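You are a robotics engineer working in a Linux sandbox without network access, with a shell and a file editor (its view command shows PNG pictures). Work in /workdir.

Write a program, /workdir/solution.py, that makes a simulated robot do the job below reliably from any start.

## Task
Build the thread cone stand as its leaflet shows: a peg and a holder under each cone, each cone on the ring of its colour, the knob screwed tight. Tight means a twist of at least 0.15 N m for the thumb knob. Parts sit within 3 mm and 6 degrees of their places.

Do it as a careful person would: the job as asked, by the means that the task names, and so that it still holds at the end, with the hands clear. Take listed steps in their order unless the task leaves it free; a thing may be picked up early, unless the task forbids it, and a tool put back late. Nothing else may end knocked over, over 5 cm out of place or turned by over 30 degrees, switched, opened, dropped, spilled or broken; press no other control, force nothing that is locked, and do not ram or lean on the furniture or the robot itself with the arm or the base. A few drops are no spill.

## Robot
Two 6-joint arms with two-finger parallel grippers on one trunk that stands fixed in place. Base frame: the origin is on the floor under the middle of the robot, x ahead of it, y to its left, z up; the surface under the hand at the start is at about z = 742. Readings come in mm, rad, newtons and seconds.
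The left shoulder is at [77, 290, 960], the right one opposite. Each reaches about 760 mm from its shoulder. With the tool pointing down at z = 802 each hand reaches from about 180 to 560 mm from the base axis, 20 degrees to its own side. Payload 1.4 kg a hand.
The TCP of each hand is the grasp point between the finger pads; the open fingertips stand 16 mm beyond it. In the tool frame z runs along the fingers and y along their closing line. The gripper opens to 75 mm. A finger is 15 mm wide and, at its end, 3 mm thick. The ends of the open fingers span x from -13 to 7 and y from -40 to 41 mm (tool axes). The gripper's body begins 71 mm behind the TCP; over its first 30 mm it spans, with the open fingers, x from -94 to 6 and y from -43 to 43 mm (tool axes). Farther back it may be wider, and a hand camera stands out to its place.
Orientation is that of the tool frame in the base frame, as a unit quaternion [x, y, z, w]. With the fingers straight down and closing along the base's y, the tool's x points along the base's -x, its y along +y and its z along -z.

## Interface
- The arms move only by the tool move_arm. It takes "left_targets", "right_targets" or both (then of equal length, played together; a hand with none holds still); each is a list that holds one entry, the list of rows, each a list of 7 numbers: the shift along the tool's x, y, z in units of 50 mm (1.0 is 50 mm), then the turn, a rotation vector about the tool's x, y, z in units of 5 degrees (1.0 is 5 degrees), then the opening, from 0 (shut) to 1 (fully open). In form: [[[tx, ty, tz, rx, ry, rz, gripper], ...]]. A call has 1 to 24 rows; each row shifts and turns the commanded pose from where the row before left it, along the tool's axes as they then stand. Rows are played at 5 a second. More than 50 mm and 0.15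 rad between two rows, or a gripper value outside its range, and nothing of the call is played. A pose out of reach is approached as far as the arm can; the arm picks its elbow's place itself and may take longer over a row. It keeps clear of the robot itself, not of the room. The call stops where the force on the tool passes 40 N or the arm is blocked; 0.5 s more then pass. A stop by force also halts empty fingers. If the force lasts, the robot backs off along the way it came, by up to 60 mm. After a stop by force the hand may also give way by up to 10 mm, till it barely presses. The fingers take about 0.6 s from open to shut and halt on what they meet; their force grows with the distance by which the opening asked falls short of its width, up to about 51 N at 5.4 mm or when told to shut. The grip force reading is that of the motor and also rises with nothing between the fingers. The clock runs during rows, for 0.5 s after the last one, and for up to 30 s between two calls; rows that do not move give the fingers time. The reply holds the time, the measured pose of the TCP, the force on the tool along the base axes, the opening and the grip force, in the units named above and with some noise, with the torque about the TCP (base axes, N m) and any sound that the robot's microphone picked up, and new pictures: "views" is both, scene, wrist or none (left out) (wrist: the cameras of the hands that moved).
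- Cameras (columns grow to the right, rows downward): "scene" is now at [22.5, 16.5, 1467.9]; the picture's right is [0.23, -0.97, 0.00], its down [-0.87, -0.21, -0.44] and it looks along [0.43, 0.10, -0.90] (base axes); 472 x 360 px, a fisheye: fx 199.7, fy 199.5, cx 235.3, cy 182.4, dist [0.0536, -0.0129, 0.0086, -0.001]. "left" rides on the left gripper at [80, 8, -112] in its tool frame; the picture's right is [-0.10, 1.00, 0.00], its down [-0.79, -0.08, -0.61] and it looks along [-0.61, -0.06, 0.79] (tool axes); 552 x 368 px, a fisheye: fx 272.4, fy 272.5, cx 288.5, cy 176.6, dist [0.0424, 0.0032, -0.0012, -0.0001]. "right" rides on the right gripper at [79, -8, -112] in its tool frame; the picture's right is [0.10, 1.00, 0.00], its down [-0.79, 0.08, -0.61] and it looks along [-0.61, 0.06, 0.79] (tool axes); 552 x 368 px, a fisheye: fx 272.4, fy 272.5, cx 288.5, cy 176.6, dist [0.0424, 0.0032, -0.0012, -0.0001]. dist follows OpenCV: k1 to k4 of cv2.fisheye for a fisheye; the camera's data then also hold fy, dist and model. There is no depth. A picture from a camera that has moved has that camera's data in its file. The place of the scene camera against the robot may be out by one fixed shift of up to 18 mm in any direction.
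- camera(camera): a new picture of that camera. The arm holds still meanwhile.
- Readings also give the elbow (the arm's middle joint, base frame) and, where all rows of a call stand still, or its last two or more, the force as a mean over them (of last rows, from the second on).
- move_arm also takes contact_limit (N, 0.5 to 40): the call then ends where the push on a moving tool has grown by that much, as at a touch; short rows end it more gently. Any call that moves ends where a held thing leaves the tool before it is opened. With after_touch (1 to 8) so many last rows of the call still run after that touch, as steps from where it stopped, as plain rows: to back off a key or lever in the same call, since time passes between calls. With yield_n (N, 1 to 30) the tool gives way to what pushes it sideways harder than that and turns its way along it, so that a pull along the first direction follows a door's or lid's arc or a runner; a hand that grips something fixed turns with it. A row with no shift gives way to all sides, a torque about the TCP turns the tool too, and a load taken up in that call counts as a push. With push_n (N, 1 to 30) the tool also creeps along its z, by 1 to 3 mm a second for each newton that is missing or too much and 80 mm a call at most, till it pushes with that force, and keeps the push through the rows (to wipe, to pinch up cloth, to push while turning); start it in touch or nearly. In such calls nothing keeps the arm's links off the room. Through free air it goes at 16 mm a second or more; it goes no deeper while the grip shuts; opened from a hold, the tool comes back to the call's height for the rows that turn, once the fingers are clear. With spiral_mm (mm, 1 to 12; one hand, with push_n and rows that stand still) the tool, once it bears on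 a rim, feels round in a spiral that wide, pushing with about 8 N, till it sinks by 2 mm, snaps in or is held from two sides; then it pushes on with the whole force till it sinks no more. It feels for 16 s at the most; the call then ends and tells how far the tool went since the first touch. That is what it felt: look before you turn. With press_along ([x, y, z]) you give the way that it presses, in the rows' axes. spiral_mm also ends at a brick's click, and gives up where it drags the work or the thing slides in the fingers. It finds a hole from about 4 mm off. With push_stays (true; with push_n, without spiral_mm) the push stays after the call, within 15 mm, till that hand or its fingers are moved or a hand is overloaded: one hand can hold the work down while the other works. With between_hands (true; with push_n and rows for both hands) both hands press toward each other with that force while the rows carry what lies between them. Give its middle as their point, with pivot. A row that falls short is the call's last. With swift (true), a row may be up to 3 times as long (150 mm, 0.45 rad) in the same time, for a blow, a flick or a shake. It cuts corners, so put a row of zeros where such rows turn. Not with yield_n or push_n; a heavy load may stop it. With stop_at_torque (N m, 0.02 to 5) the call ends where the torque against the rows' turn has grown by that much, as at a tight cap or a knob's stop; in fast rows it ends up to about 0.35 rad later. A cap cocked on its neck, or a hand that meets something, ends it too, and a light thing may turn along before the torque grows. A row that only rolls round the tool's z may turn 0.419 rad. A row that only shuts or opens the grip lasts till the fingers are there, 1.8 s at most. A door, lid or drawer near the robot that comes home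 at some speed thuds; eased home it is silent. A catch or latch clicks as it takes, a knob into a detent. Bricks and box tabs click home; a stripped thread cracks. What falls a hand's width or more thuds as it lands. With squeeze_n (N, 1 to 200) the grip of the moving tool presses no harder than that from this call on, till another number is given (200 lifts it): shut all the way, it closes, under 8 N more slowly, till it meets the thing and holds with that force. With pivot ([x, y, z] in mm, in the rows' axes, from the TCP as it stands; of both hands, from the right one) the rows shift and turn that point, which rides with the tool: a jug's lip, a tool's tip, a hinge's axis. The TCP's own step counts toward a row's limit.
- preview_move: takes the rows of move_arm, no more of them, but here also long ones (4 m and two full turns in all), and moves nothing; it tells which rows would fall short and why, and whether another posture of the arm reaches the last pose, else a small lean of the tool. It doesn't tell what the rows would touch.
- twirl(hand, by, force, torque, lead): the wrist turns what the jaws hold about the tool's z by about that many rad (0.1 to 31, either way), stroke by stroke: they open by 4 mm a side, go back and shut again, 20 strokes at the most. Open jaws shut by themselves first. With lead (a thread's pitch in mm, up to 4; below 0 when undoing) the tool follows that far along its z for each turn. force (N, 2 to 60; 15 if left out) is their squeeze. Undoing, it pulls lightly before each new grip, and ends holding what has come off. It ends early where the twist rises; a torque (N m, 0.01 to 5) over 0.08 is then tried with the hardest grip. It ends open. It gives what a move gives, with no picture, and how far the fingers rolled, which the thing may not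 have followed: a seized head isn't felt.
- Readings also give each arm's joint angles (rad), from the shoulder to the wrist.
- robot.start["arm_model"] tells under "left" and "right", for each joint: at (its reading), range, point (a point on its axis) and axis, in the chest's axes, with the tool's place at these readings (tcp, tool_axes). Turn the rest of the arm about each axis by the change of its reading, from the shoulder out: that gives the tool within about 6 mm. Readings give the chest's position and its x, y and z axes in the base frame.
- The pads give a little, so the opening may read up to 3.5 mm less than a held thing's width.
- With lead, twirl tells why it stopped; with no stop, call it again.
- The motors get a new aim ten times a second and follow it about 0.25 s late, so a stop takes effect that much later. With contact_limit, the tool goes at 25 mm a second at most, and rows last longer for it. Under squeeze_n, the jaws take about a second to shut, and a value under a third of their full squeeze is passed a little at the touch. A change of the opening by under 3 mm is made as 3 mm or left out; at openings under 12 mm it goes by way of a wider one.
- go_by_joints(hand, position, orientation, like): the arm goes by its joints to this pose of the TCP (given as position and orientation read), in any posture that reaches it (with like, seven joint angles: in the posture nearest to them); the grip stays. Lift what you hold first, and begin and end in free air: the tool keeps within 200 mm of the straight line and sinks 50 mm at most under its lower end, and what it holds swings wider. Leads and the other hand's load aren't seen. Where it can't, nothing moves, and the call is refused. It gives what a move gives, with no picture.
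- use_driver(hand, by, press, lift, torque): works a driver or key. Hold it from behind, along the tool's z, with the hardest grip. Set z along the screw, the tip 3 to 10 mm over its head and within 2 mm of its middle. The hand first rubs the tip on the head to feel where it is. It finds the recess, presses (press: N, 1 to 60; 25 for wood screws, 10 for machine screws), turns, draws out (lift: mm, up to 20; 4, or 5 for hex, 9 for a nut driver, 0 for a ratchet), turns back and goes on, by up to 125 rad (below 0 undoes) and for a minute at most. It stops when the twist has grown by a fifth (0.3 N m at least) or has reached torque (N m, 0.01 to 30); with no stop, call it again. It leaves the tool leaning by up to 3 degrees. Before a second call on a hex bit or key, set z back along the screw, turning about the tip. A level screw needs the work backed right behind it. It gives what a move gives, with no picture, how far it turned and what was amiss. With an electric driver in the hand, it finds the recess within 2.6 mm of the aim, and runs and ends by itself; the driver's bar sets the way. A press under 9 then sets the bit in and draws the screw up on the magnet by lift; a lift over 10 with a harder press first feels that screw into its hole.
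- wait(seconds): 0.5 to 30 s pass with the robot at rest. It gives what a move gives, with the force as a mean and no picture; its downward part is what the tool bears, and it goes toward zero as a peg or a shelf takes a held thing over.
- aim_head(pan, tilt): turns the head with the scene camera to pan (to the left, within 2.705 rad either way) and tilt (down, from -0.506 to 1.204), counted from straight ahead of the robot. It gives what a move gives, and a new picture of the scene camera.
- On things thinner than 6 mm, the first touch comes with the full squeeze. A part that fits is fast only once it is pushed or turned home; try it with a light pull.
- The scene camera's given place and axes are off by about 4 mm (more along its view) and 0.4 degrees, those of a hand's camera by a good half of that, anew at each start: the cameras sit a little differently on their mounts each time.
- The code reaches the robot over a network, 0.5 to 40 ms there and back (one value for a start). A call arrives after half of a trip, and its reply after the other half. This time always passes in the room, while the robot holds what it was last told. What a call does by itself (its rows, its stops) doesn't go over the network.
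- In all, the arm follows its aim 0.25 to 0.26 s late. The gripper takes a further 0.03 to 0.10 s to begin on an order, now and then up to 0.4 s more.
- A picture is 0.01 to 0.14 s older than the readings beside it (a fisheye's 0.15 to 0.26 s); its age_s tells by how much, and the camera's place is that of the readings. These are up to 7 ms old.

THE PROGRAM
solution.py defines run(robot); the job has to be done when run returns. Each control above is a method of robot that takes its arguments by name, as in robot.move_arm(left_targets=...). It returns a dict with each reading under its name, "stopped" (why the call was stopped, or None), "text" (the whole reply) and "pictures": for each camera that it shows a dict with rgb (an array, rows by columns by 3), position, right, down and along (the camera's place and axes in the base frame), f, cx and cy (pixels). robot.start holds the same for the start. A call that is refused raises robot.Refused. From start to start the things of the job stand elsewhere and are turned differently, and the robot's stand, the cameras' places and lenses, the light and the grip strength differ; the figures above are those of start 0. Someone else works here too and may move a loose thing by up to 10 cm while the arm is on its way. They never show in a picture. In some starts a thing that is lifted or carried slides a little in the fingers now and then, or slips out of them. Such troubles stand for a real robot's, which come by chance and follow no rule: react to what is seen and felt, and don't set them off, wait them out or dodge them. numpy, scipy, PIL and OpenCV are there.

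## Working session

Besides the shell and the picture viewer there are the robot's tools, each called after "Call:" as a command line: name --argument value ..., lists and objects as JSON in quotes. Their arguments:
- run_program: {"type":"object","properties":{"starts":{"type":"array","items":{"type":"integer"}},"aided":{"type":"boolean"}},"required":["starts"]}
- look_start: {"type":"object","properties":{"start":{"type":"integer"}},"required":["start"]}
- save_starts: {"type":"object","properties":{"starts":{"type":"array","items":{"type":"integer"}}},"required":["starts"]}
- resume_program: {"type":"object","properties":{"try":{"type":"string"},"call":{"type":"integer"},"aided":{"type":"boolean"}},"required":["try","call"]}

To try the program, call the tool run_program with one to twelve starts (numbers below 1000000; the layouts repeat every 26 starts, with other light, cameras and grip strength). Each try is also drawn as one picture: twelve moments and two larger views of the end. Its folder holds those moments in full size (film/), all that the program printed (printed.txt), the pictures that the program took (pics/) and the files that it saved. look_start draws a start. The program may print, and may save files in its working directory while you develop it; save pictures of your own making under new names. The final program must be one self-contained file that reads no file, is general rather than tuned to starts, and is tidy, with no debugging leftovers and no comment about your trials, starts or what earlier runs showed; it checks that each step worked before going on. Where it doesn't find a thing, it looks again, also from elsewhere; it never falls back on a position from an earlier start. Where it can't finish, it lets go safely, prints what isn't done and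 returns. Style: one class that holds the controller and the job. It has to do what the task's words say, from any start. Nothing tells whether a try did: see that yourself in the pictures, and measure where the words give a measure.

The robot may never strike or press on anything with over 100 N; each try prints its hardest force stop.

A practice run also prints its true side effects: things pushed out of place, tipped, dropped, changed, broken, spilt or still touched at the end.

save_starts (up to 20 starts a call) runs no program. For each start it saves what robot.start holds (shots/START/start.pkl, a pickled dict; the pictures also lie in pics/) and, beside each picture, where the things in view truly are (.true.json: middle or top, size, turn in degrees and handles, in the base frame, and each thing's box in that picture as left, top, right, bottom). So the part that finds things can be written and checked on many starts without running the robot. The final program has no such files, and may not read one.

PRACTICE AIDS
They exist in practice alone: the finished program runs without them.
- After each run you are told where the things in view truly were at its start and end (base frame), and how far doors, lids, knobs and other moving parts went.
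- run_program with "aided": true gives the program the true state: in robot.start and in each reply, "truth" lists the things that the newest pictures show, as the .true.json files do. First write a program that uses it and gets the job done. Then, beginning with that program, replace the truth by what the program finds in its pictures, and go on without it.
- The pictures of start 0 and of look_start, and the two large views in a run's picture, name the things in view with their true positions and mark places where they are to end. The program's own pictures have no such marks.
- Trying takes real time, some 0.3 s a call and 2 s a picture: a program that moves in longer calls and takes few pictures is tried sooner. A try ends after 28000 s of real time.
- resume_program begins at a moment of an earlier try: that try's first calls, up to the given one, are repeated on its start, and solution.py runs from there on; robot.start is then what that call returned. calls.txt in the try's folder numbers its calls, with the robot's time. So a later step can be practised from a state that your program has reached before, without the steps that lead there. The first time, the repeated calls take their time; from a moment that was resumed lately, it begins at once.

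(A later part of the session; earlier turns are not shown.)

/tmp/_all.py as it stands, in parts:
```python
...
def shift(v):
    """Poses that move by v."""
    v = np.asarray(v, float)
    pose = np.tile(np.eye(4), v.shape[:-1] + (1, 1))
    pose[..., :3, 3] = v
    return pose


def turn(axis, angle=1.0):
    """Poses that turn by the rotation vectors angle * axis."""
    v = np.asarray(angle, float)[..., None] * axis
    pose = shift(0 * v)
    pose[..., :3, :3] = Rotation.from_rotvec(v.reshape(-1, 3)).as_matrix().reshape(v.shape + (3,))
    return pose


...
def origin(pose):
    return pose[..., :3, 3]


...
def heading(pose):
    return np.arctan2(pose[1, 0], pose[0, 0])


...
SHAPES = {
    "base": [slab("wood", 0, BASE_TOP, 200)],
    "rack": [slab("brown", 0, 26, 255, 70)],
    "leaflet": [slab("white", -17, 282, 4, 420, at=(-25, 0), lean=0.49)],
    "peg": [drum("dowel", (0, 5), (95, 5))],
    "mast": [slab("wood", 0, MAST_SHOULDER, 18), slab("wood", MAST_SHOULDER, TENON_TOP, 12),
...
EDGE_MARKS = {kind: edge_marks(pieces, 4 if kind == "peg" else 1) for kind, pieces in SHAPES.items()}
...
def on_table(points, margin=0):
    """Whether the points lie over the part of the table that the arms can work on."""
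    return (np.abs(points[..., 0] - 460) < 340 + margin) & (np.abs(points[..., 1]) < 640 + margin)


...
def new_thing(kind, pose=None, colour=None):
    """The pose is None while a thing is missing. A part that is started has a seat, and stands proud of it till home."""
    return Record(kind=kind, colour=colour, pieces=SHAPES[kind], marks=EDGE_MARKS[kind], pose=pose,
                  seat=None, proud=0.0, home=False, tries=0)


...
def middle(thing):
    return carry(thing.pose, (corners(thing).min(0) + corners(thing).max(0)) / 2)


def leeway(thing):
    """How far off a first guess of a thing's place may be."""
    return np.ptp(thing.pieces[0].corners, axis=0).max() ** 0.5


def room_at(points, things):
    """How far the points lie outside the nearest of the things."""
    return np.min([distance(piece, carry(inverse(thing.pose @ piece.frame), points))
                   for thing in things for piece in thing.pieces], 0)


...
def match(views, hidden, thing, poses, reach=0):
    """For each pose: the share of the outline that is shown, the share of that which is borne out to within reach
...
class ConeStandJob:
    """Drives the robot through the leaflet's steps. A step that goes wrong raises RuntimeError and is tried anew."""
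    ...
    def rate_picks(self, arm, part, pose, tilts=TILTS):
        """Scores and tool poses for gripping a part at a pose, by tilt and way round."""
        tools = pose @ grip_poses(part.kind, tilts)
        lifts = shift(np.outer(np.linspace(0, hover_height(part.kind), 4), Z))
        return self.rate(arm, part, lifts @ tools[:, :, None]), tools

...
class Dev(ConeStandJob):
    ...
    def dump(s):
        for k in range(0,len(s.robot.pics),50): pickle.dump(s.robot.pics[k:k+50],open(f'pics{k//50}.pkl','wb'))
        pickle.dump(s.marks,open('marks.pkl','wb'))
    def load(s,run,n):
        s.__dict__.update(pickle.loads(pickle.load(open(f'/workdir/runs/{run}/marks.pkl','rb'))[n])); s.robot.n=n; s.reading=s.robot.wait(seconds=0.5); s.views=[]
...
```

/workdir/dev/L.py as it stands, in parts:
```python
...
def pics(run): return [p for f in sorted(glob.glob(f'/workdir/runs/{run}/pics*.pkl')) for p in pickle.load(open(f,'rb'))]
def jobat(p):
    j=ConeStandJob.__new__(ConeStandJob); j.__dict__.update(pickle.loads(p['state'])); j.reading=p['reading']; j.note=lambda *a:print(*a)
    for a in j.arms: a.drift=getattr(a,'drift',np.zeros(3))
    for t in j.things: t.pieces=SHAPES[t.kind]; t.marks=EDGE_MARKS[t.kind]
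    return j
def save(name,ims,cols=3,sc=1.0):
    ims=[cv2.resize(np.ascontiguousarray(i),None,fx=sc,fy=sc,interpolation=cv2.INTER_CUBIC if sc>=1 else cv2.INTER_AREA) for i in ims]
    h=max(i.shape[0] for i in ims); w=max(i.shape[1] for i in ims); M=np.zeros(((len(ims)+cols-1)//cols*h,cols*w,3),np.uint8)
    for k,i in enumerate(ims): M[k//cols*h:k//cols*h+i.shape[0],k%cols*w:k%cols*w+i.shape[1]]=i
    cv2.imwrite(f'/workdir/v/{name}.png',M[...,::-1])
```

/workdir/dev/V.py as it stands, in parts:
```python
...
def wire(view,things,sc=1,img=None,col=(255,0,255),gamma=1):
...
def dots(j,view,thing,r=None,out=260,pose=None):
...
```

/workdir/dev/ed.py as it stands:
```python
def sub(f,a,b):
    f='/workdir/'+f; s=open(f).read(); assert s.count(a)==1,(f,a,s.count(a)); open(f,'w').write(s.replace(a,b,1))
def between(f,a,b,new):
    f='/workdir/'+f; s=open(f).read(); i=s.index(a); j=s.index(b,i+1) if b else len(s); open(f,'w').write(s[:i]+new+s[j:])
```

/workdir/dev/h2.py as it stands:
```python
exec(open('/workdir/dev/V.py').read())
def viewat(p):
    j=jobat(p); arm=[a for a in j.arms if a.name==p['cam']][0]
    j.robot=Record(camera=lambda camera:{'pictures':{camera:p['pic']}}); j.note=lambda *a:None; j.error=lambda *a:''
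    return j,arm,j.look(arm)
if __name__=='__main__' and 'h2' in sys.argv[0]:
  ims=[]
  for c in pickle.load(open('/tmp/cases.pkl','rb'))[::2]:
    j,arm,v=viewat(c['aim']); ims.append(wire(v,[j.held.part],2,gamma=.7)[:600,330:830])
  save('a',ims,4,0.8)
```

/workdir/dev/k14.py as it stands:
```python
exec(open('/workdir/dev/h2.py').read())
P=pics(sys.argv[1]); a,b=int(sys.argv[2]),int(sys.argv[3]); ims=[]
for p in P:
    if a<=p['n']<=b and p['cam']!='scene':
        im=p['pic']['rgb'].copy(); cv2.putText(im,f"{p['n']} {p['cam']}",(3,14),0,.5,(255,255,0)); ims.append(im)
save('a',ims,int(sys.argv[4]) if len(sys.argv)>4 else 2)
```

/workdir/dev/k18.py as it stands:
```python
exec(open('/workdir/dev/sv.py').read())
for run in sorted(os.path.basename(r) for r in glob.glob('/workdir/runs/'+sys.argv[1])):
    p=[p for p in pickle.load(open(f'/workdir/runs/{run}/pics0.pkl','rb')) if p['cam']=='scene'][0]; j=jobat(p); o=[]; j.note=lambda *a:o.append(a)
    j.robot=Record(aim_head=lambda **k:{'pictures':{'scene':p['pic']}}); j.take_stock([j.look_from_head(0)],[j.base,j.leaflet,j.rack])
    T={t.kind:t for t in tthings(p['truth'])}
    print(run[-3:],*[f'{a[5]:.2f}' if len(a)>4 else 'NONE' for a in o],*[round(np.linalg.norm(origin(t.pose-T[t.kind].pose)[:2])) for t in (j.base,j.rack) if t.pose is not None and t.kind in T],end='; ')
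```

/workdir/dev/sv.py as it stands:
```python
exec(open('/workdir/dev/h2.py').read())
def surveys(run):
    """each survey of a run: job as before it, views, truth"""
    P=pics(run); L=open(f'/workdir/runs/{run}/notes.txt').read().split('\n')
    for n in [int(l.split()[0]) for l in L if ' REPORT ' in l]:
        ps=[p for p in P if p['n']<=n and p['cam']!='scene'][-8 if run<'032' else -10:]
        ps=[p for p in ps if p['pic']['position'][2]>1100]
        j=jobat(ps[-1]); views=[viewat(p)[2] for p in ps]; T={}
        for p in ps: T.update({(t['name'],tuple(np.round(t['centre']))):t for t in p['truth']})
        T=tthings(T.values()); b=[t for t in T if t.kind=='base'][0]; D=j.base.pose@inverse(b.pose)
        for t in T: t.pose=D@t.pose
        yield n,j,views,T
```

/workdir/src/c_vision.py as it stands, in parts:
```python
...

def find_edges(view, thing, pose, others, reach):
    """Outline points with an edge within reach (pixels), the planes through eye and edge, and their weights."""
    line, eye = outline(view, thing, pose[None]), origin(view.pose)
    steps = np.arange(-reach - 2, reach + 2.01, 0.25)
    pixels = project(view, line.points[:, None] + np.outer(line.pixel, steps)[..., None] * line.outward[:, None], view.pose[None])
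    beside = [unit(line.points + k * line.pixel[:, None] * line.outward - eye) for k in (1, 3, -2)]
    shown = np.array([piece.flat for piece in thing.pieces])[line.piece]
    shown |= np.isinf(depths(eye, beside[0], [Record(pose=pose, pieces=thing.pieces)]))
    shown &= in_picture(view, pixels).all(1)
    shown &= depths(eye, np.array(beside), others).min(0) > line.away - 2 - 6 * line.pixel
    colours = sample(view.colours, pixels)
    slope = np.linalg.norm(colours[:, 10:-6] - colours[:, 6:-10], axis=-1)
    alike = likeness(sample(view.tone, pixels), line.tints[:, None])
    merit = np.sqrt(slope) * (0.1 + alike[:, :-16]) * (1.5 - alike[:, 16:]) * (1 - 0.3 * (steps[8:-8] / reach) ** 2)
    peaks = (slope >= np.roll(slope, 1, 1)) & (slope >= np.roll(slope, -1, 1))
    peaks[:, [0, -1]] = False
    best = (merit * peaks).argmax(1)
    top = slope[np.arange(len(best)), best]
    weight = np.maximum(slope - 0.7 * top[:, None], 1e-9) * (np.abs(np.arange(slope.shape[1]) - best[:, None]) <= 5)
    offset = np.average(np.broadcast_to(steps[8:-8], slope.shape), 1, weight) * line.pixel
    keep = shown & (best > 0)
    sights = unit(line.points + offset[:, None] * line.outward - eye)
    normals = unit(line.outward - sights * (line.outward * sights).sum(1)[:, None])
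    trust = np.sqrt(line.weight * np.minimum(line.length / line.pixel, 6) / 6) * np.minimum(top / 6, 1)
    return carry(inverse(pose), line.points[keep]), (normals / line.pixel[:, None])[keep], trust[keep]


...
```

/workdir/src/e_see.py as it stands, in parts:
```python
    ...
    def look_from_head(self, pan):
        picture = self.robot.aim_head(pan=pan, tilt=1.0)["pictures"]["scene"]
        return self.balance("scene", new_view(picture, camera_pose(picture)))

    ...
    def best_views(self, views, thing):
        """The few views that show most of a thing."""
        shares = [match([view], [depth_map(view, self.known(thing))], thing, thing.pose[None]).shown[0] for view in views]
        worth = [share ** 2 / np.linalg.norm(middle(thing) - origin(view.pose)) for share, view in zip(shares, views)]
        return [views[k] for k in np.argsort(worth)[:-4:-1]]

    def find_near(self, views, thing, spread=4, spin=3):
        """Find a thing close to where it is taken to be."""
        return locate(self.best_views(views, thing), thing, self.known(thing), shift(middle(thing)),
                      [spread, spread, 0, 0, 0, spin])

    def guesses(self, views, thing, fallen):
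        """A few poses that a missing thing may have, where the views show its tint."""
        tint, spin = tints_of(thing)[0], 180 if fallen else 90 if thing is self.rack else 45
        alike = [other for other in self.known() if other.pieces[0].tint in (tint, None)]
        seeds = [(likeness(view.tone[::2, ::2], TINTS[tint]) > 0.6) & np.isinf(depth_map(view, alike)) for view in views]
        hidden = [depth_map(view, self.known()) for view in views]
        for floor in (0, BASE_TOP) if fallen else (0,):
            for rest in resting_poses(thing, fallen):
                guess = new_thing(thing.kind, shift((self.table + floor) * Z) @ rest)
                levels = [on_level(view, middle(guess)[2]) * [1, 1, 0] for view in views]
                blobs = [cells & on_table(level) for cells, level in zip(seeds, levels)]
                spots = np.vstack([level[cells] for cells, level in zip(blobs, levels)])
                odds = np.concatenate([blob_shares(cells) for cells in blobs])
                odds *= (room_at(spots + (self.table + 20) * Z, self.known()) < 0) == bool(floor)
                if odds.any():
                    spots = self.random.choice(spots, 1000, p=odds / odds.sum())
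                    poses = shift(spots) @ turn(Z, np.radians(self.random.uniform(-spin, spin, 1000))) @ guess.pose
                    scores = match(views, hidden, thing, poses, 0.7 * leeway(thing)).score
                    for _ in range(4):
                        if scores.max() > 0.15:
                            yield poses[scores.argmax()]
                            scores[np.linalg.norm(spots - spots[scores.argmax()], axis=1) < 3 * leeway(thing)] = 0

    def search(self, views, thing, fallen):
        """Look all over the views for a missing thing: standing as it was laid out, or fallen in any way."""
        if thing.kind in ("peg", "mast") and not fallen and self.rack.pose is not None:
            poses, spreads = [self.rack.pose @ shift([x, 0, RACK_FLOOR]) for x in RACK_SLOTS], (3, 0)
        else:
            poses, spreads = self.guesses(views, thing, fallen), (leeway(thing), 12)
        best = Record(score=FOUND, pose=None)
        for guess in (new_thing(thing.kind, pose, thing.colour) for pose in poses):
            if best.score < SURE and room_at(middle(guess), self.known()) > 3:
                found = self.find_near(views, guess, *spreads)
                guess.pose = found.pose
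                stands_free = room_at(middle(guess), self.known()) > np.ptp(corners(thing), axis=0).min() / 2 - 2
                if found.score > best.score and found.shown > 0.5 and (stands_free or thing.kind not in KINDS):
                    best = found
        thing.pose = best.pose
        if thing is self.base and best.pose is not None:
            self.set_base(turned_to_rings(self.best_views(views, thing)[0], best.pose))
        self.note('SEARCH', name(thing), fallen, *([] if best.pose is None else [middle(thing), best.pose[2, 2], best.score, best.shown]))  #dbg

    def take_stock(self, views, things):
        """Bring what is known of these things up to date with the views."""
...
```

Call:
run_program --starts '[83,86,87,97,101,90]' --aided true

```text
start 83: the program ran to its end; ended at 1101 s after 634 calls; force stops 0; side effects: none; picture: runs/032_start83/film.png
truly, at the start (base frame, mm): cone stand base middle [429.0, -140.0, 744.0], turned 166.0 degrees; spool peg middle [592.0, 227.0, 785.0], turned -103.0 degrees; cone holder middle [635.0, -2.0, 745.0], turned -166.0 degrees; red thread cone middle [530.0, -328.0, 788.0], turned -61.0 degrees; spool peg middle [580.0, 179.0, 785.0], turned -103.0 degrees; cone holder middle [422.0, 119.0, 745.0], turned -177.0 degrees; yellow thread cone middle [570.0, -239.0, 788.0], turned 82.0 degrees; spool peg middle [569.0, 130.0, 785.0], turned -103.0 degrees; cone holder middle [463.0, 236.0, 745.0], turned -68.0 degrees; green thread cone middle [392.0, -543.0, 788.0], turned 93.0 degrees; spool peg middle [558.0, 81.0, 785.0], turned -103.0 degrees; cone holder middle [638.0, 95.0, 745.0], turned -102.0 degrees; blue thread cone middle [254.0, -264.0, 788.0], turned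 -147.0 degrees; square mast middle [546.0, 33.0, 843.0], turned -103.0 degrees; thread guide cross middle [397.0, -333.0, 740.0], turned 154.0 degrees; thumb knob middle [358.0, 171.0, 741.0], turned 60.0 degrees
truly, at the end (base frame, mm): cone stand base middle [428.0, -140.0, 744.0], turned 166.0 degrees; spool peg middle [365.0, -178.0, 787.0], turned -152.0 degrees; cone holder middle [466.0, -203.0, 771.0], turned -104.0 degrees; red thread cone middle [491.0, -102.0, 814.0], turned -50.0 degrees; spool peg middle [390.0, -77.0, 787.0], turned 165.0 degrees; cone holder middle [492.0, -103.0, 771.0], turned 130.0 degrees; yellow thread cone middle [390.0, -75.0, 814.0], turned 16.0 degrees; spool peg middle [491.0, -103.0, 787.0], turned -59.0 degrees; cone holder middle [365.0, -178.0, 771.0], turned -53.0 degrees; green thread cone middle [365.0, -178.0, 814.0], turned 158.0 degrees; spool peg middle [466.0, -203.0, 787.0], turned -76.0 degrees; cone holder middle [390.0, -76.0, 771.0], turned -134.0 degrees; blue thread cone middle [467.0, -202.0, 814.0], turned -128.0 degrees; square mast middle [428.0, -140.0, 845.0], turned -105.0 degrees; thread guide cross middle [428.0, -140.0, 933.0], turned 165.0 degrees; thumb knob middle [428.0, -140.0, 952.0], turned 83.0 degrees
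The stand is built.

start 86: the program ran to its end; ended at 1057 s after 596 calls; force stops 0; side effects: none; picture: runs/032_start86/film.png
truly, at the start (base frame, mm): cone stand base middle [389.0, -79.0, 745.0], turned -90.0 degrees; spool peg middle [604.0, 298.0, 786.0], turned -104.0 degrees; cone holder middle [577.0, -82.0, 746.0], turned 102.0 degrees; red thread cone middle [528.0, -456.0, 789.0], turned -31.0 degrees; spool peg middle [591.0, 250.0, 786.0], turned -104.0 degrees; cone holder middle [354.0, 287.0, 746.0], turned -70.0 degrees; yellow thread cone middle [573.0, -269.0, 789.0], turned -101.0 degrees; spool peg middle [579.0, 202.0, 786.0], turned -104.0 degrees; cone holder middle [588.0, -188.0, 746.0], turned -52.0 degrees; green thread cone middle [411.0, -309.0, 789.0], turned 6.0 degrees; spool peg middle [567.0, 153.0, 786.0], turned -104.0 degrees; cone holder middle [229.0, -96.0, 746.0], turned 9.0 degrees; blue thread cone middle [646.0, -355.0, 789.0], turned 84.0 degrees; square mast middle [554.0, 105.0, 844.0], turned -104.0 degrees; thread guide cross middle [277.0, -309.0, 741.0], turned -20.0 degrees; thumb knob middle [367.0, 383.0, 742.0], turned -39.0 degrees
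truly, at the end (base frame, mm): cone stand base middle [388.0, -77.0, 745.0], turned -90.0 degrees; red thread cone middle [336.0, -26.0, 815.0], turned 74.0 degrees; yellow thread cone middle [337.0, -128.0, 815.0], turned -66.0 degrees; green thread cone middle [440.0, -130.0, 815.0], turned 15.0 degrees; blue thread cone middle [438.0, -26.0, 815.0], turned 99.0 degrees; square mast middle [388.0, -77.0, 846.0], turned 178.0 degrees; thread guide cross middle [388.0, -77.0, 934.0], turned -92.0 degrees; thumb knob middle [388.0, -77.0, 953.0], turned -63.0 degrees
The stand is built.

start 87: the program ran to its end; ended at 915 s after 517 calls; force stops 0; side effects: none; picture: runs/032_start87/film.png
truly, at the start (base frame, mm): cone stand base middle [401.0, -171.0, 755.0], turned -16.0 degrees; spool peg middle [645.0, 143.0, 796.0], turned -114.0 degrees; cone holder middle [433.0, 182.0, 756.0], turned 31.0 degrees; red thread cone middle [384.0, -531.0, 799.0], turned -113.0 degrees; spool peg middle [624.0, 97.0, 796.0], turned -114.0 degrees; cone holder middle [440.0, 280.0, 756.0], turned 32.0 degrees; yellow thread cone middle [549.0, -293.0, 799.0], turned 75.0 degrees; spool peg middle [604.0, 52.0, 796.0], turned -114.0 degrees; cone holder middle [432.0, 21.0, 756.0], turned -147.0 degrees; green thread cone middle [522.0, -451.0, 799.0], turned 164.0 degrees; spool peg middle [583.0, 6.0, 796.0], turned -114.0 degrees; cone holder middle [532.0, 338.0, 756.0], turned 101.0 degrees; blue thread cone middle [600.0, -185.0, 799.0], turned 42.0 degrees; square mast middle [563.0, -39.0, 854.0], turned -114.0 degrees; thread guide cross middle [274.0, -429.0, 751.0], turned -175.0 degrees; thumb knob middle [392.0, 117.0, 752.0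], turned -112.0 degrees
truly, at the end (base frame, mm): cone stand base middle [398.0, -167.0, 755.0], turned -17.0 degrees; red thread cone middle [332.0, -203.0, 825.0], turned -54.0 degrees; cone holder middle [463.0, -132.0, 782.0], turned -56.0 degrees; yellow thread cone middle [432.0, -232.0, 825.0], turned 150.0 degrees; spool peg middle [463.0, -132.0, 798.0], turned -133.0 degrees; green thread cone middle [415.0, -359.0, 767.0], turned -2.0 degrees; blue thread cone middle [363.0, -102.0, 825.0], turned -45.0 degrees; square mast middle [398.0, -168.0, 856.0], turned -107.0 degrees; thread guide cross middle [274.0, -429.0, 751.0], turned -175.0 degrees; thumb knob middle [392.0, 117.0, 752.0], turned -112.0 degrees
Looking again, because the right arm was stopped: stopped in row 5 (right hand): the held thing left the tool; the commanded pose is now the measured one.
Looking again, because the right arm could not get where it was sent.
Looking again, because the green cone can't be brought to its place.
Looking again, because the green cone can't be brought to its place.
Looking again, because the green cone can't be brought to its place.
Not in place: green cone, cross, knob

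start 97: the program ran to its end; ended at 890 s after 498 calls; force stops 0; side effects: none; picture: runs/032_start97/film.png
truly, at the start (base frame, mm): cone stand base middle [465.0, -47.0, 762.0], turned 82.0 degrees; spool peg middle [548.0, 300.0, 802.0], turned -94.0 degrees; cone holder middle [409.0, 165.0, 763.0], turned -54.0 degrees; red thread cone middle [428.0, -221.0, 806.0], turned 113.0 degrees; spool peg middle [545.0, 250.0, 802.0], turned -94.0 degrees; cone holder middle [318.0, 30.0, 763.0], turned -41.0 degrees; yellow thread cone middle [625.0, -56.0, 806.0], turned -125.0 degrees; spool peg middle [541.0, 200.0, 802.0], turned -94.0 degrees; cone holder middle [686.0, 347.0, 763.0], turned -142.0 degrees; green thread cone middle [555.0, -222.0, 806.0], turned 157.0 degrees; spool peg middle [538.0, 151.0, 802.0], turned -94.0 degrees; cone holder middle [552.0, 402.0, 763.0], turned -18.0 degrees; blue thread cone middle [528.0, -350.0, 806.0], turned 54.0 degrees; square mast middle [534.0, 101.0, 861.0], turned -94.0 degrees; thread guide cross middle [352.0, -349.0, 758.0], turned 51.0 degrees; thumb knob middle [634.0, 260.0, 758.0], turned 146.0 degrees
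truly, at the end (base frame, mm): cone stand base middle [465.0, -47.0, 762.0], turned 82.0 degrees; red thread cone middle [508.0, -107.0, 832.0], turned 147.0 degrees; yellow thread cone middle [625.0, -56.0, 806.0], turned -125.0 degrees; spool peg middle [523.0, -2.0, 805.0], turned -55.0 degrees; cone holder middle [523.0, -2.0, 789.0], turned 148.0 degrees; green thread cone middle [420.0, 13.0, 832.0], turned 135.0 degrees; blue thread cone middle [405.0, -89.0, 832.0], turned 94.0 degrees; square mast middle [465.0, -47.0, 863.0], turned -98.0 degrees; thread guide cross middle [352.0, -349.0, 758.0], turned 51.0 degrees
Looking again, because the yellow cone can't be brought to its place.
Looking again, because the yellow cone can't be brought to its place.
Looking again, because the yellow cone can't be brought to its place.
Looking again, because the yellow cone can't be brought to its place.
Looking again, because the yellow cone can't be brought to its place.
Not in place: yellow cone, cross, knob

start 101: the program ran to its end; ended at 1166 s after 665 calls; force stops 0; side effects: none; picture: runs/032_start101/film.png
truly, at the start (base frame, mm): cone stand base middle [426.0, -155.0, 753.0], turned 77.0 degrees; spool peg middle [652.0, 153.0, 793.0], turned -111.0 degrees; cone holder middle [389.0, 60.0, 754.0], turned -33.0 degrees; red thread cone middle [458.0, -538.0, 797.0], turned -115.0 degrees; spool peg middle [634.0, 106.0, 793.0], turned -111.0 degrees; cone holder middle [402.0, 167.0, 754.0], turned -15.0 degrees; yellow thread cone middle [595.0, -171.0, 797.0], turned 34.0 degrees; spool peg middle [616.0, 60.0, 793.0], turned -111.0 degrees; cone holder middle [304.0, 27.0, 754.0], turned -164.0 degrees; green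 thread cone middle [328.0, -493.0, 797.0], turned -137.0 degrees; spool peg middle [598.0, 13.0, 793.0], turned -111.0 degrees; cone holder middle [564.0, 243.0, 754.0], turned 169.0 degrees; blue thread cone middle [240.0, -392.0, 797.0], turned -60.0 degrees; square mast middle [580.0, -34.0, 852.0], turned -111.0 degrees; thread guide cross middle [429.0, -357.0, 749.0], turned -173.0 degrees; thumb knob middle [638.0, 311.0, 749.0], turned -68.0 degrees
truly, at the end (base frame, mm): cone stand base middle [425.0, -154.0, 753.0], turned 77.0 degrees; red thread cone middle [463.0, -218.0, 823.0], turned -94.0 degrees; yellow thread cone middle [487.0, -114.0, 823.0], turned -101.0 degrees; green thread cone middle [386.0, -91.0, 823.0], turned -22.0 degrees; blue thread cone middle [361.0, -193.0, 823.0], turned 46.0 degrees; square mast middle [425.0, -154.0, 854.0], turned -104.0 degrees; thread guide cross middle [425.0, -154.0, 942.0], turned 163.0 degrees; thumb knob middle [425.0, -154.0, 960.0], turned -108.0 degrees
The stand is built.

start 90: the program ran to its end; ended at 1285 s after 721 calls; force stops 0; side effects: none; picture: runs/032_start90/film.png
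truly, at the start (base frame, mm): cone stand base middle [501.0, 111.0, 762.0], turned -78.0 degrees; spool peg middle [441.0, 465.0, 802.0], turned -72.0 degrees; cone holder middle [291.0, 157.0, 763.0], turned 40.0 degrees; red thread cone middle [660.0, -137.0, 806.0], turned 64.0 degrees; spool peg middle [456.0, 417.0, 802.0], turned -72.0 degrees; cone holder middle [369.0, 248.0, 763.0], turned -34.0 degrees; yellow thread cone middle [512.0, -46.0, 806.0], turned 28.0 degrees; spool peg middle [472.0, 370.0, 802.0], turned -72.0 degrees; cone holder middle [261.0, 485.0, 763.0], turned 30.0 degrees; green thread cone middle [323.0, 19.0, 806.0], turned -140.0 degrees; spool peg middle [487.0, 322.0, 802.0], turned -72.0 degrees; cone holder middle [493.0, 576.0, 763.0], turned 112.0 degrees; blue thread cone middle [604.0, -41.0, 806.0], turned -179.0 degrees; square mast middle [502.0, 274.0, 861.0], turned -72.0 degrees; thread guide cross middle [388.0, -140.0, 758.0], turned 51.0 degrees; thumb knob middle [292.0, 299.0, 758.0], turned 28.0 degrees
truly, at the end (base frame, mm): cone stand base middle [499.0, 112.0, 762.0], turned -78.0 degrees; red thread cone middle [438.0, 153.0, 832.0], turned 79.0 degrees; yellow thread cone middle [457.0, 50.0, 832.0], turned 43.0 degrees; green thread cone middle [562.0, 72.0, 832.0], turned -116.0 degrees; blue thread cone middle [540.0, 174.0, 832.0], turned 121.0 degrees; square mast middle [499.0, 112.0, 863.0], turned -78.0 degrees; thread guide cross middle [499.0, 112.0, 951.0], turned 102.0 degrees; thumb knob middle [499.0, 112.0, 969.0], turned -15.0 degrees
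Looking again, because the holder is no longer where it was.
The stand is built.
```

```bash
cd /workdir; cat > dev/o.py <<'EOF'
# outline of runs: one token per step, with what is unusual
import sys,re,glob
for f in sorted(glob.glob(f'/workdir/runs/{sys.argv[1]}/notes.txt')):
    o=[]
    for l in open(f):
        w=l.split()
        if len(w)<3: continue
        if w[2]=='=====':
            m=re.match(r'(FINISH )?(\w+)( cone)? (\w+) (\S+) (\S+)',' '.join(w[3:])); o.append(f" {w[0]}:{'F' if m[1] else ''}{m[2][:2]}{m[4][0].upper()}{float(m[5]):.0f}"+(f'(sc{float(m[6]):.0f})' if float(m[6])<10 else ''))
        elif w[2]=='RELAY': o.append(f' {w[0]}:RELAY-{w[3][:3]}')
        elif w[2]=='MISSED': o.append('!')
        elif w[2]=='SLID': o.append('~')
        elif w[2]=='TROUBLE': o.append(f" [{w[0]} {' '.join(w[3:])[:60]}]")
        elif w[2]=='VERIFY':
            m=re.search(r'\[([^]]*)\] (\S+) \S+ true \[([^]]*)\] tilt (\d+)',l)
            if m:
                z=float(m[1].split()[2]); t=[float(x) for x in m[3].split()]
                if abs(z-t[2])>2.5 or float(m[2])<.55: o.append(f'(V{z:.0f}/{t[2]:.0f} s{m[2]})')
        elif w[2]=='inspect':
            m=re.search(r'\[([^]]*)\] (\S+) (\S+)',l)
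            if float(m[2])<.55: o.append(f'(I{m[2]})')
        elif w[2]=='REPORT': o+=[' R:'+x for x in w[3:] if 'MISS' in x or re.search(r'\d\d|[89]',x)]
        elif w[2]=='calibrated' and (int(w[3])<7 or float(w[4])>1.2): o.append(f' cal{w[3]}/{w[4]}')
        elif 'Traceback' in l or 'Error' in l: o.append(l)
        elif w[2]=='END':
            for k,v,t in re.findall(r'(\w+)\[([^]]*)\]t(\d+)',l):
                x,y,z=map(int,v.split(',')); r=52 if k in('peg','hold','cone') else 0; e=((abs(x)-r)**2+(abs(y)-r)**2+(z-dict(peg=55.5,hold=40,cone=83,mast=114,cros=202,knob=220.5)[k])**2)**.5
                if e>2.3 or int(t)>2: o.append(f' END:{k}[{v}]t{t}')
    print(f.split('/')[-2][9:]+''.join(o))
EOF
python dev/o.py '032*'
```

```text
101 55:peL60 81:FpeR10(V-2/2 s0.92) 95:peL50 124:FpeR10(V5/8 s0.77) 140:peL50 169:FpeR10(V8/12 s0.78) 183:FpeR10(V6/10 s0.77) 198:peL60 225:FpeR10(V6/10 s0.74) 239:FpeR10(V5/8 s0.71) 252:maL50 281:hoR-20 310:hoR45 335:hoL45 362:hoR45 394:yeR-20 414:reR10 434:grR0 454:blR30 474:crR10 499:knL45 531:FknR30
83 55:peL40 86:FpeR10(V5/8 s0.80) 102:RELAY-hol 118:peL60 148:FpeR10 163:peL35 193:peL30 224:maL45 248:hoR20 272:hoR45 297:hoL40 329:hoL45 356:reR20 377:blR10 397:yeR35(I0.52) 418:grR35 438:crR10 462:knR20 490:FknR20
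86 55:peL30 82:peL35 115:peL60 144:FpeR10(V10/16 s0.85) 160:peL20 190:maL30 216:hoR0 243:hoR20 269:hoL40 298:hoR40 327:grR10(V-3/0 s0.90) 347:yeR35 368:reR10 390:RELAY-blu 405:blR10 424:crR10 448:knL30 479:FknR20
87 55:peL35 89:peR60 119:FpeR10(V5/14 s0.66) 133:peL60 163:FpeR10(V6/12 s0.72) 179:peL40 211:FpeR10(V6/12 s0.67)(V9/12 s0.67) 228:maL50 254:hoR45 283:hoL50 311:hoL45 345:hoR40 373:grR10 [382 the right arm was stopped: stopped in row 5 (right hand): th] [386 the right arm could not get where it was sent] 408:yeR0 432:blR35 453:reR35 [472 the green cone can't be brought to its place] [493 the green cone can't be brought to its place] [515 the green cone can't be brought to its place]
90 55:peL20 84:peL30 117:peL20 149:peL-10(V-4/-0 s0.87) 178:maL30 205:hoL45(I0.00) [207 the holder is no longer where it was] 229:hoL45 257:hoR45 287:hoL40 321:hoR45(sc-57) 354:blL50 380:yeR35(I0.53) 400:grR60 419:reR60 439:crL30 466:knR45!!~! 550:FknL30
97 77:peL30(V-2/0 s0.91) 108:peL60~ 135:FpeR35 152:peL10 184:peL30 219:maL40 242:hoL40 269:hoL40 296:hoL50 321:hoR35(sc-54) 351:reR60 371:grR50 391:blR35 [412 the yellow cone can't be brought to its place] [433 the yellow cone can't be brought to its place] [454 the yellow cone can't be brought to its place] [475 the yellow cone can't be brought to its place] [496 the yellow cone can't be brought to its place] END:cone[-50,54,83]t0
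```

```bash
cd /workdir; rm -f v/a.png; awk '$1>=373 && $1<=408' runs/032_start87/notes.txt | sed 's/  */ /g' | cut -c1-330 | tail -n +3; sed -n '378,387p' runs/032_start87/calls.txt | cut -c1-200; python - <<'EOF'
exec(open('/workdir/dev/sv.py').read())
for p in pics('032_start87'):
    if 373<=p['n']<=520:
        t=[t for t in p['truth'] if 'green' in t['name']]
        if t and t[0]['centre']!=globals().get('last'): print(p['n'],t[0]); last=t[0]['centre']
EOF
python dev/k14.py 032_start87 387 394
```

```text
 373 654.3 MARK
 373 654.3 ===== green cone right 10.00 44.15 [ 530.6 -437.8 742. ] green
 375 659.4 inspect [-1.6 -0.5 -0.1] 0.87 1.00 err [-1.4 -1.2 0.8] tilt 0.0/0
 379 666.6 gripped [-2. 2.3 -3.1] 45.60 17.10
 381 668.6 hold [ 1. -0.3 0.4] [ 0.2 -0.2 -0. ] 0.92 0.98 err [-0.8 -0.6 -0.6] tilt 1.4/1 -> [ 0.1 -1.1 -0.2] tilt 1.2/1 gap 45.60
 381 668.6 bring green cone 31.52 [ 1. -0. 0.]
 382 670.5 TEXT ['stopped in row 5 (right hand): the held thing left the tool; the commanded pose is now the measured one']
 382 670.5 TROUBLE the right arm was stopped: stopped in row 5 (right hand): the held thing left the tool; the commanded pose is now the measured one
 385 674.1 TEXT ['right hand out of reach, approached as far as the arm can: row 5 (row 5: joint 4 at its end (1 is at the shoulder); short by 5.0 mm and 0.0 rad)']
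 386 675.3 TEXT ['right hand out of reach, approached as far as the arm can: row 3 (row 3: joint 4 at its end (1 is at the shoulder); short by 11.0 mm and 0.0 rad)']
 386 675.3 TROUBLE the right arm could not get where it was sent
 408 713.5 SEARCH green cone False
 408 713.5 SEARCH green cone True [ 422.6 -345.8 767.6] -0.07 0.82 1.00
 408 713.5 REPORT co7 co5 co4 co5 cr3 kn5
 408 713.5 MARK
 408 713.5 ===== yellow cone right 0.00 41.23 [ 561.9 -266.9 742. ] yellow
378 664.1 s move_arm
379 666.6 s move_arm
380 668.6 s move_arm
381 668.6 s camera
382 670.5 s move_arm
383 671.3 s move_arm
384 672.6 s move_arm
385 674.1 s move_arm
386 675.3 s move_arm
387 679.5 s move_arm
373 {'name': 'green thread cone', 'centre': [522.0, -451.0, 799.0], 'size': [58.0, 58.0, 114.0], 'yaw': 164.0, 'tilt': 0, 'foot_top_z': [742.0, 856.0]}
381 {'name': 'green thread cone', 'centre': [517.0, -453.0, 826.0], 'size': [58.0, 58.0, 114.0], 'yaw': 164.0, 'tilt': 1, 'foot_top_z': [768.0, 883.0]}
388 {'name': 'green thread cone', 'centre': [415.0, -359.0, 767.0], 'size': [58.0, 58.0, 114.0], 'yaw': -2.0, 'tilt': 96, 'foot_top_z': [721.0, 812.0]}
```

View /workdir/v/a.png

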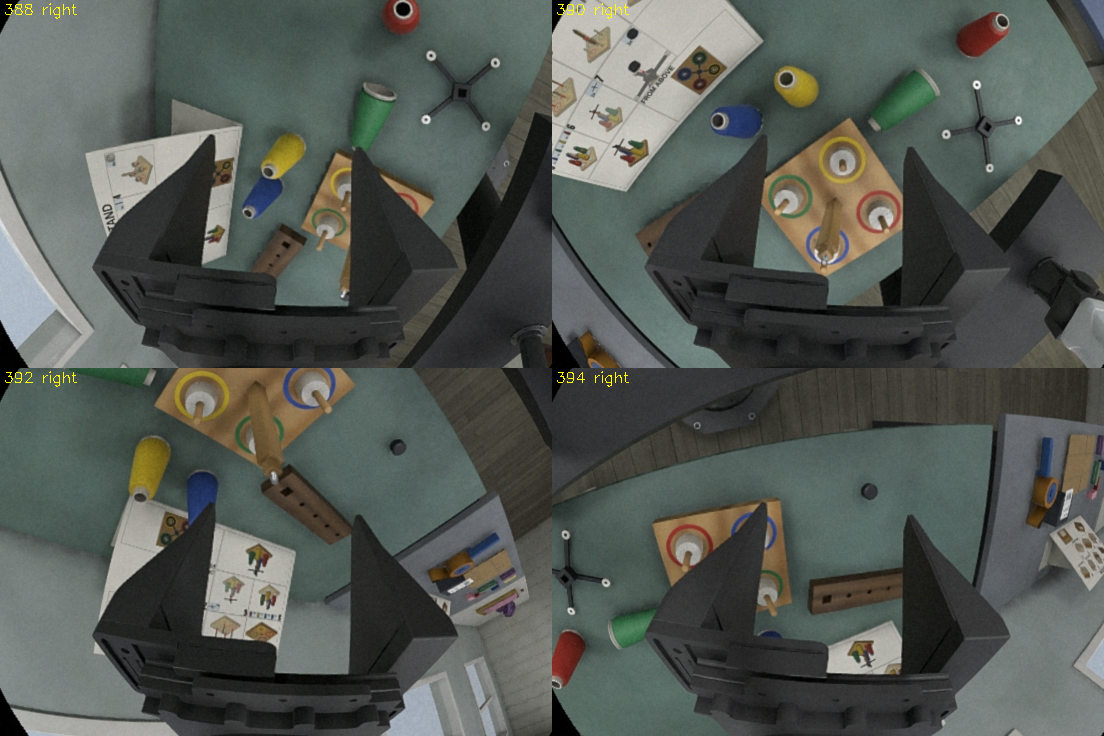

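```bash
cd /workdir; rm -f v/a.png; cat >> dev/sv.py <<'EOF'
def markjob(run,n,cls=ConeStandJob):
    M=pickle.load(open(f'/workdir/runs/{run}/marks.pkl','rb')); k=max(m for m in M if m<=n)
    j=cls.__new__(cls); j.__dict__.update(pickle.loads(M[k])); j.note=lambda *a:print(*a)
    for t in j.things: t.pieces=SHAPES[t.kind]; t.marks=EDGE_MARKS[t.kind]
    return j
EOF
cat > /tmp/t.py <<'EOF'
exec(open('/workdir/dev/sv.py').read())
for n in (77,219,242,351):
    j=markjob('032_start97',n); c=[t for t in j.things if t.colour=='yellow'][0]
    for a in j.arms: print(n,a.name,j.rate_picks(a,c,c.pose)[0].max(1).round())
print(origin(j.leaflet.pose),np.degrees(heading(j.leaflet.pose)),origin(c.pose),room_at(middle(c),[j.leaflet]))
for a in j.arms: print(np.degrees(a.offsets),a.drift,origin(a.root))
ims=[]
for n,j,views,T in list(surveys('032_start97'))[1:2]:
    ims=[wire(v,[j.leaflet,c]) for v in j.best_views(views,c)[:2]]
save('a',ims,2)
EOF
python /tmp/t.py; head -12 runs/032_start97/notes.txt | cut -c1-120
```

```text
77 left [-inf -inf -inf -inf -inf -inf -inf -inf -inf -inf -inf]
77 right [-inf -inf -inf -inf -inf -inf -inf -inf -inf -inf -inf]
219 left [-inf -inf -inf -inf -inf -inf -inf -inf -inf -inf -inf]
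219 right [-inf -inf -inf -inf -inf -inf -inf -inf -inf -inf -inf]
242 left [-inf -inf -inf -inf -inf -inf -inf -inf -inf -inf -inf]
242 right [-inf -inf -inf -inf -inf -inf -inf -inf -inf -inf -inf]
351 left [-inf -inf -inf -inf -inf -inf -inf -inf -inf -inf -inf]
351 right [-inf -inf -inf -inf -inf -inf -inf -inf -inf -inf -inf]
[178.7 -26.4 742.4] -6.261678416827046 [651.1 -52.5 742. ] 472.91462864208285
[0.1 0.3 0.2 1.5 0.1 1.8] [7.9 0.9 0.6] [ 83.9 301.6 948.1]
[ 0.1  0.4  0.   1.2 -0.2  0.8] [ 5.7 -1.3  0.9] [  84.4 -299.6  952.5]
   3    8.9 SEARCH base False [493.4 -39.6 755. ] 1.00 0.94 1.00
   3    8.9 SEARCH leaflet False
   3    8.9 SEARCH rack False [566.6 209.6 755. ] 1.00 0.94 1.00
   4   11.5 SEARCH leaflet False
   5   14.0 SEARCH leaflet False
  15   31.5 SEARCH leaflet False
  15   31.5 SEARCH leaflet False
  15   31.5 SEARCH leaflet False
  15   31.5 SEARCH leaflet False
  15   31.5 SEARCH leaflet False
  26   57.0 SEARCH leaflet False
  26   57.0 SEARCH leaflet False
```

View /workdir/v/a.png

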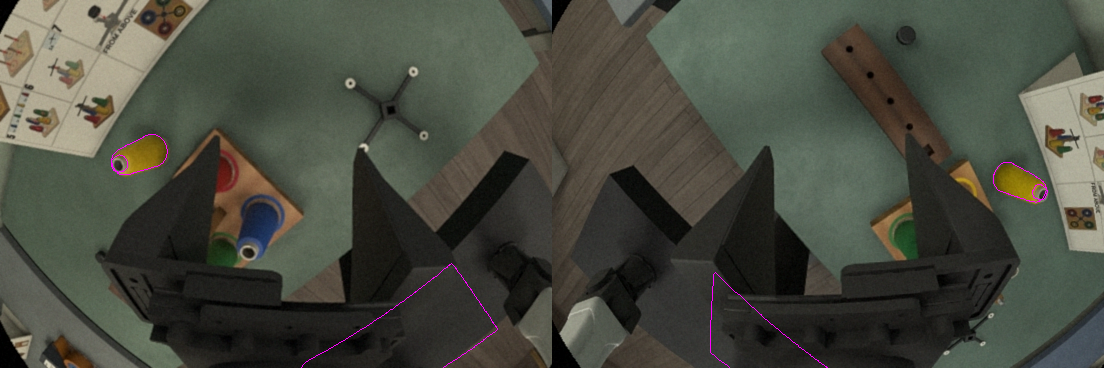

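```bash
cd /workdir; rm -f v/a.png; cat > /tmp/t.py <<'EOF'
exec(open('/workdir/dev/sv.py').read())
ims=[]
for run in ('032_start97','031_start80','031_start79','027_start57'):
    p=[p for p in pickle.load(open(f'/workdir/runs/{run}/pics0.pkl','rb')) if p['cam']=='scene'][0]; j=jobat(p)
    j.robot=Record(aim_head=lambda **k:{'pictures':{'scene':p['pic']}}); v=j.look_from_head(0); j.take_stock([v],[j.base])
    best=None
    for th in (j.leaflet,j.rack)[:1+(run[-2:]=='79')]:
      best=None
      for g in j.guesses([v],th,False):
        f=j.find_near([v],new_thing(th.kind,g),leeway(th),12); print(run,origin(g)[:2],origin(f.pose)[:2],round(np.degrees(heading(f.pose))),round(f.score,2),round(f.shown,2))
        if best is None or f.score>best.score: best=f
      th.pose=best.pose
    ims.append(dots(j,v,th,out=500,r=95))
save('a',ims,2)
EOF
python /tmp/t.py
```

```text
SEARCH base False [493.4 -39.6 755. ] 1.0000000000000002 0.9416616877001323 1.0
032_start97 [ 743.  -149.8] [ 749.4 -161. ] 27 0.23 0.91
032_start97 [ 655.6 -171.2] [ 649.3 -165.2] -6 0.26 0.85
032_start97 [154. 578.] [159.3 625.4] 3 0.19 0.7
032_start97 [ 678.4 -103.2] [ 672.5 -103. ] -11 0.31 0.85
SEARCH base False [513.2 -19.9 755. ] 1.0 0.9240382974347261 1.0
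031_start80 [646.7  -6.6] [728.9   8.3] 2 0.55 0.86
031_start80 [763.5   9.2] [729.8   8.4] 2 0.56 0.86
031_start80 [709.6 -60.9] [665.6 -22.7] 36 0.24 0.82
031_start80 [614.5  86.5] [639.7  36.1] -29 0.23 0.84
SEARCH base False [ 489.6 -107.1  755. ] 1.0000000000000002 0.952831093642049 1.0
031_start79 [ 788.6 -189.2] [ 767.5 -191.7] -2 0.76 1.0
031_start79 [ 718.5 -193.6] [ 767.4 -191.7] -2 0.76 1.0
031_start79 [ 757.5 -114. ] [ 770.7 -115.9] -3 0.38 1.0
031_start79 [166.8 480. ] [115.2 476.9] -22 0.18 0.79
031_start79 [193.9 536. ] [188.5 535.8] 83 0.43 0.74
031_start79 [184.2 170.2] [186.4 136.4] 85 0.18 0.51
031_start79 [475.4  28.6] [476.2  30.6] 70 0.44 0.78
031_start79 [192.4 288.1] [191.4 253.1] 88 0.31 0.53
SEARCH base False [ 434.8 -141.2  755. ] 1.0000000000000002 0.9232580105180531 1.0
027_start57 [ 763.6 -215. ] [ 756.9 -228.5] -21 0.58 1.0
027_start57 [ 608.4 -200. ] [ 618.3 -210. ] -25 0.28 0.85
027_start57 [ 657.9 -225.8] [ 667.5 -203.2] 18 0.26 0.91
027_start57 [ 694.7 -274.9] [ 664.7 -265.6] 44 0.23 0.9
```

View /workdir/v/a.png

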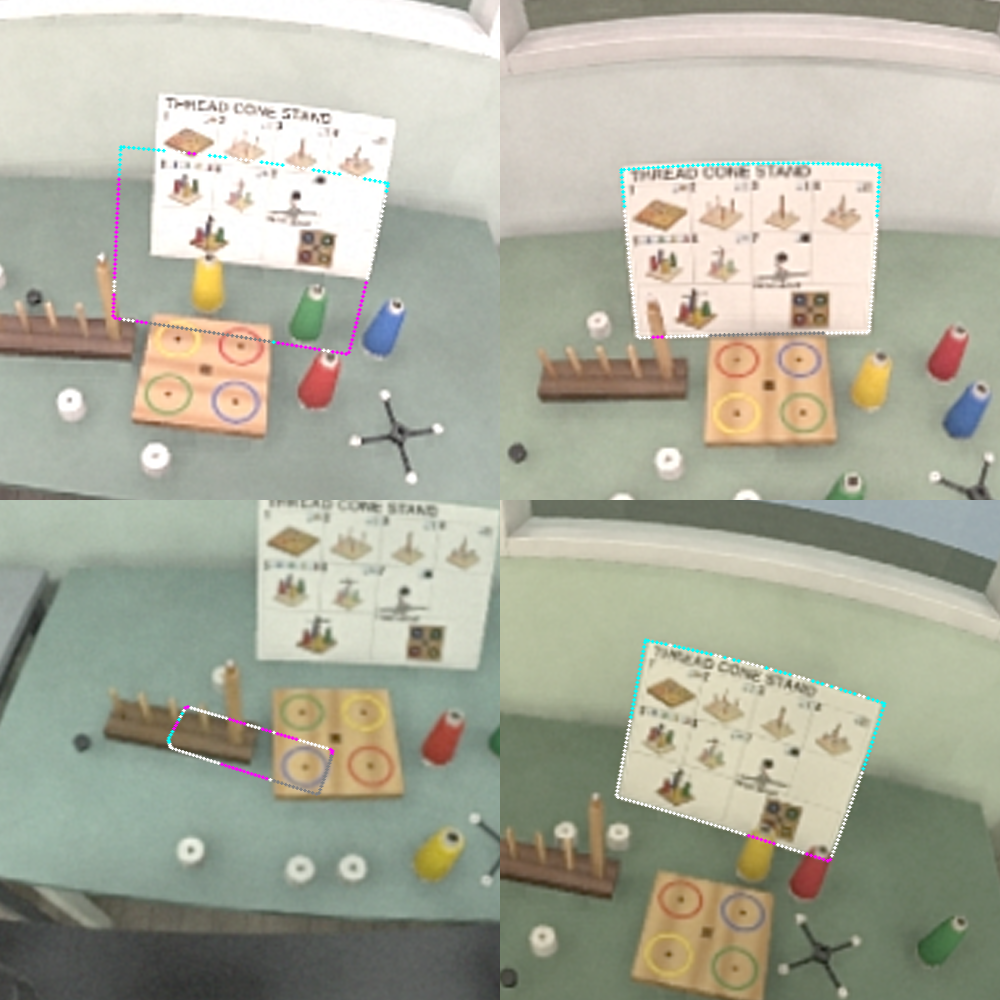

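```bash
cd /workdir; python - <<'EOF'
import sys; sys.path.insert(0,'dev')
from ed import *
E='src/e_see.py'
sub(E,'cells & on_table(level) for','cells & on_table(level - 400 * X * (thing is self.leaflet)) for')
between(E,'                if odds.any():','    def search','''                if odds.any():
                    spots = self.random.choice(spots, 1000, p=odds / odds.sum())
                    yield from likely_poses(views, hidden, thing, guess.pose, spots, np.radians(spin), self.random)

''')
sub('src/c_vision.py','def find_edges','''def likely_poses(views, hidden, thing, rest, spots, spin, random):
    """The few places, at or near the spots and turned by up to spin, at which a thing at rest suits the views best."""
    tried = np.c_[spots, random.uniform(-spin, spin, len(spots))]
    for spread in (1.2, 0.7, 0):
        poses = shift(tried[:, :3]) @ turn(Z, tried[:, 3]) @ rest
        scores, best = match(views, hidden, thing, poses, 0.7 * leeway(thing)).score, []
        while len(best) < (20 if spread else 4) and scores.max() > 0.15:
            best.append(scores.argmax())
            scores[np.linalg.norm((tried - tried[best[-1]]) * [1, 1, 0, 50 * spread], axis=1) < 3 * leeway(thing)] = 0
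        if not best or not spread:
            return poses[best]
        steps = random.normal(size=(15, len(best), 4)) * spread * [leeway(thing), leeway(thing), 0, 0.2]
        tried = np.vstack([tried[best], *(tried[best] + steps)])


def find_edges''')
EOF
python dev/k18.py '0[23][1267]_start*' > /tmp/o1 2>&1 &
cat > dev/k19.py <<'EOF'
exec(open('/workdir/dev/sv.py').read())
out={}
for n in range(26):
    st=pickle.load(open(f'/workdir/shots/{n}/start.pkl','rb')); j=ConeStandJob(Record(start=st,aim_head=lambda **k:st)); o=[]; j.note=lambda *a:o.append(a)
    j.take_stock([j.look_from_head(0)],[j.leaflet]); out[n]=j.leaflet.pose
    print(n,*([origin(out[n])[:2].round(),round(np.degrees(heading(out[n]))),round(o[0][5],2)] if out[n] is not None else ['NONE']),end='; ')
pickle.dump(out,open('/workdir/dev/leaflets.pkl','wb'))
EOF
python dev/k19.py; wait; echo; cat /tmp/o1
```

```text
0 [683. 215.] 6 0.67; 1 [ 778. -179.] -2 0.89; 2 [747.   1.] 1 0.76; 3 [ 741. -121.] -6 0.77; 4 [747. 112.] -3 0.84; 5 [ 779. -230.] -21 0.8; 6 [ 752. -123.] -11 0.91; 7 [713.  73.] 17 0.67; 8 [748. -86.] -5 0.7; 9 [ 808. -137.] -14 0.78; 10 [767. -18.] 8 0.92; 11 [720. -14.] -1 0.88; 12 [802. 150.] 12 0.6; 13 [813. 205.] 6 0.68; 14 [ 774. -231.] -5 0.78; 15 [798.  39.] 6 0.49; 16 [805. 132.] 10 0.79; 17 [795.  18.] -7 0.75; 18 [822.  68.] -2 0.62; 19 [ 823. -171.] -8 0.8; 20 [742. -44.] -3 0.85; 21 [713.  75.] -8 0.68; 22 [731.  45.] -3 0.79; 23 [ 757. -197.] -13 0.78; 24 [715.  10.] -7 0.74; 25 [832. 127.] 7 0.58; 
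t11 0.94 0.85 0.63 13; t30 0.94 0.83 0.91 16; t31 0.96 0.61 0.83 18; t32 0.95 0.71 0.84 7; t34 0.94 0.75 0.90 10; t36 0.86 0.92 0.87 17; t53 0.92 0.79 0.91 10; t54 0.85 0.60 0.91 17; t57 0.91 0.58 0.89 7; t59 0.92 0.78 0.89 17; t60 0.87 0.71 0.89 13; t61 0.91 0.73 0.85 12; t64 0.89 0.64 0.92 18; t67 0.92 0.67 0.82 18; t79 0.95 0.76 0.79 4; t80 0.92 0.56 0.92 11; 101 0.94 0.89 0.87 12; t83 0.88 0.60 0.76 4; t86 0.92 0.92 0.88 15; t87 0.96 0.76 0.86 14; t90 0.92 0.73 0.93 3; t97 0.94 0.64 0.94 29; 
```

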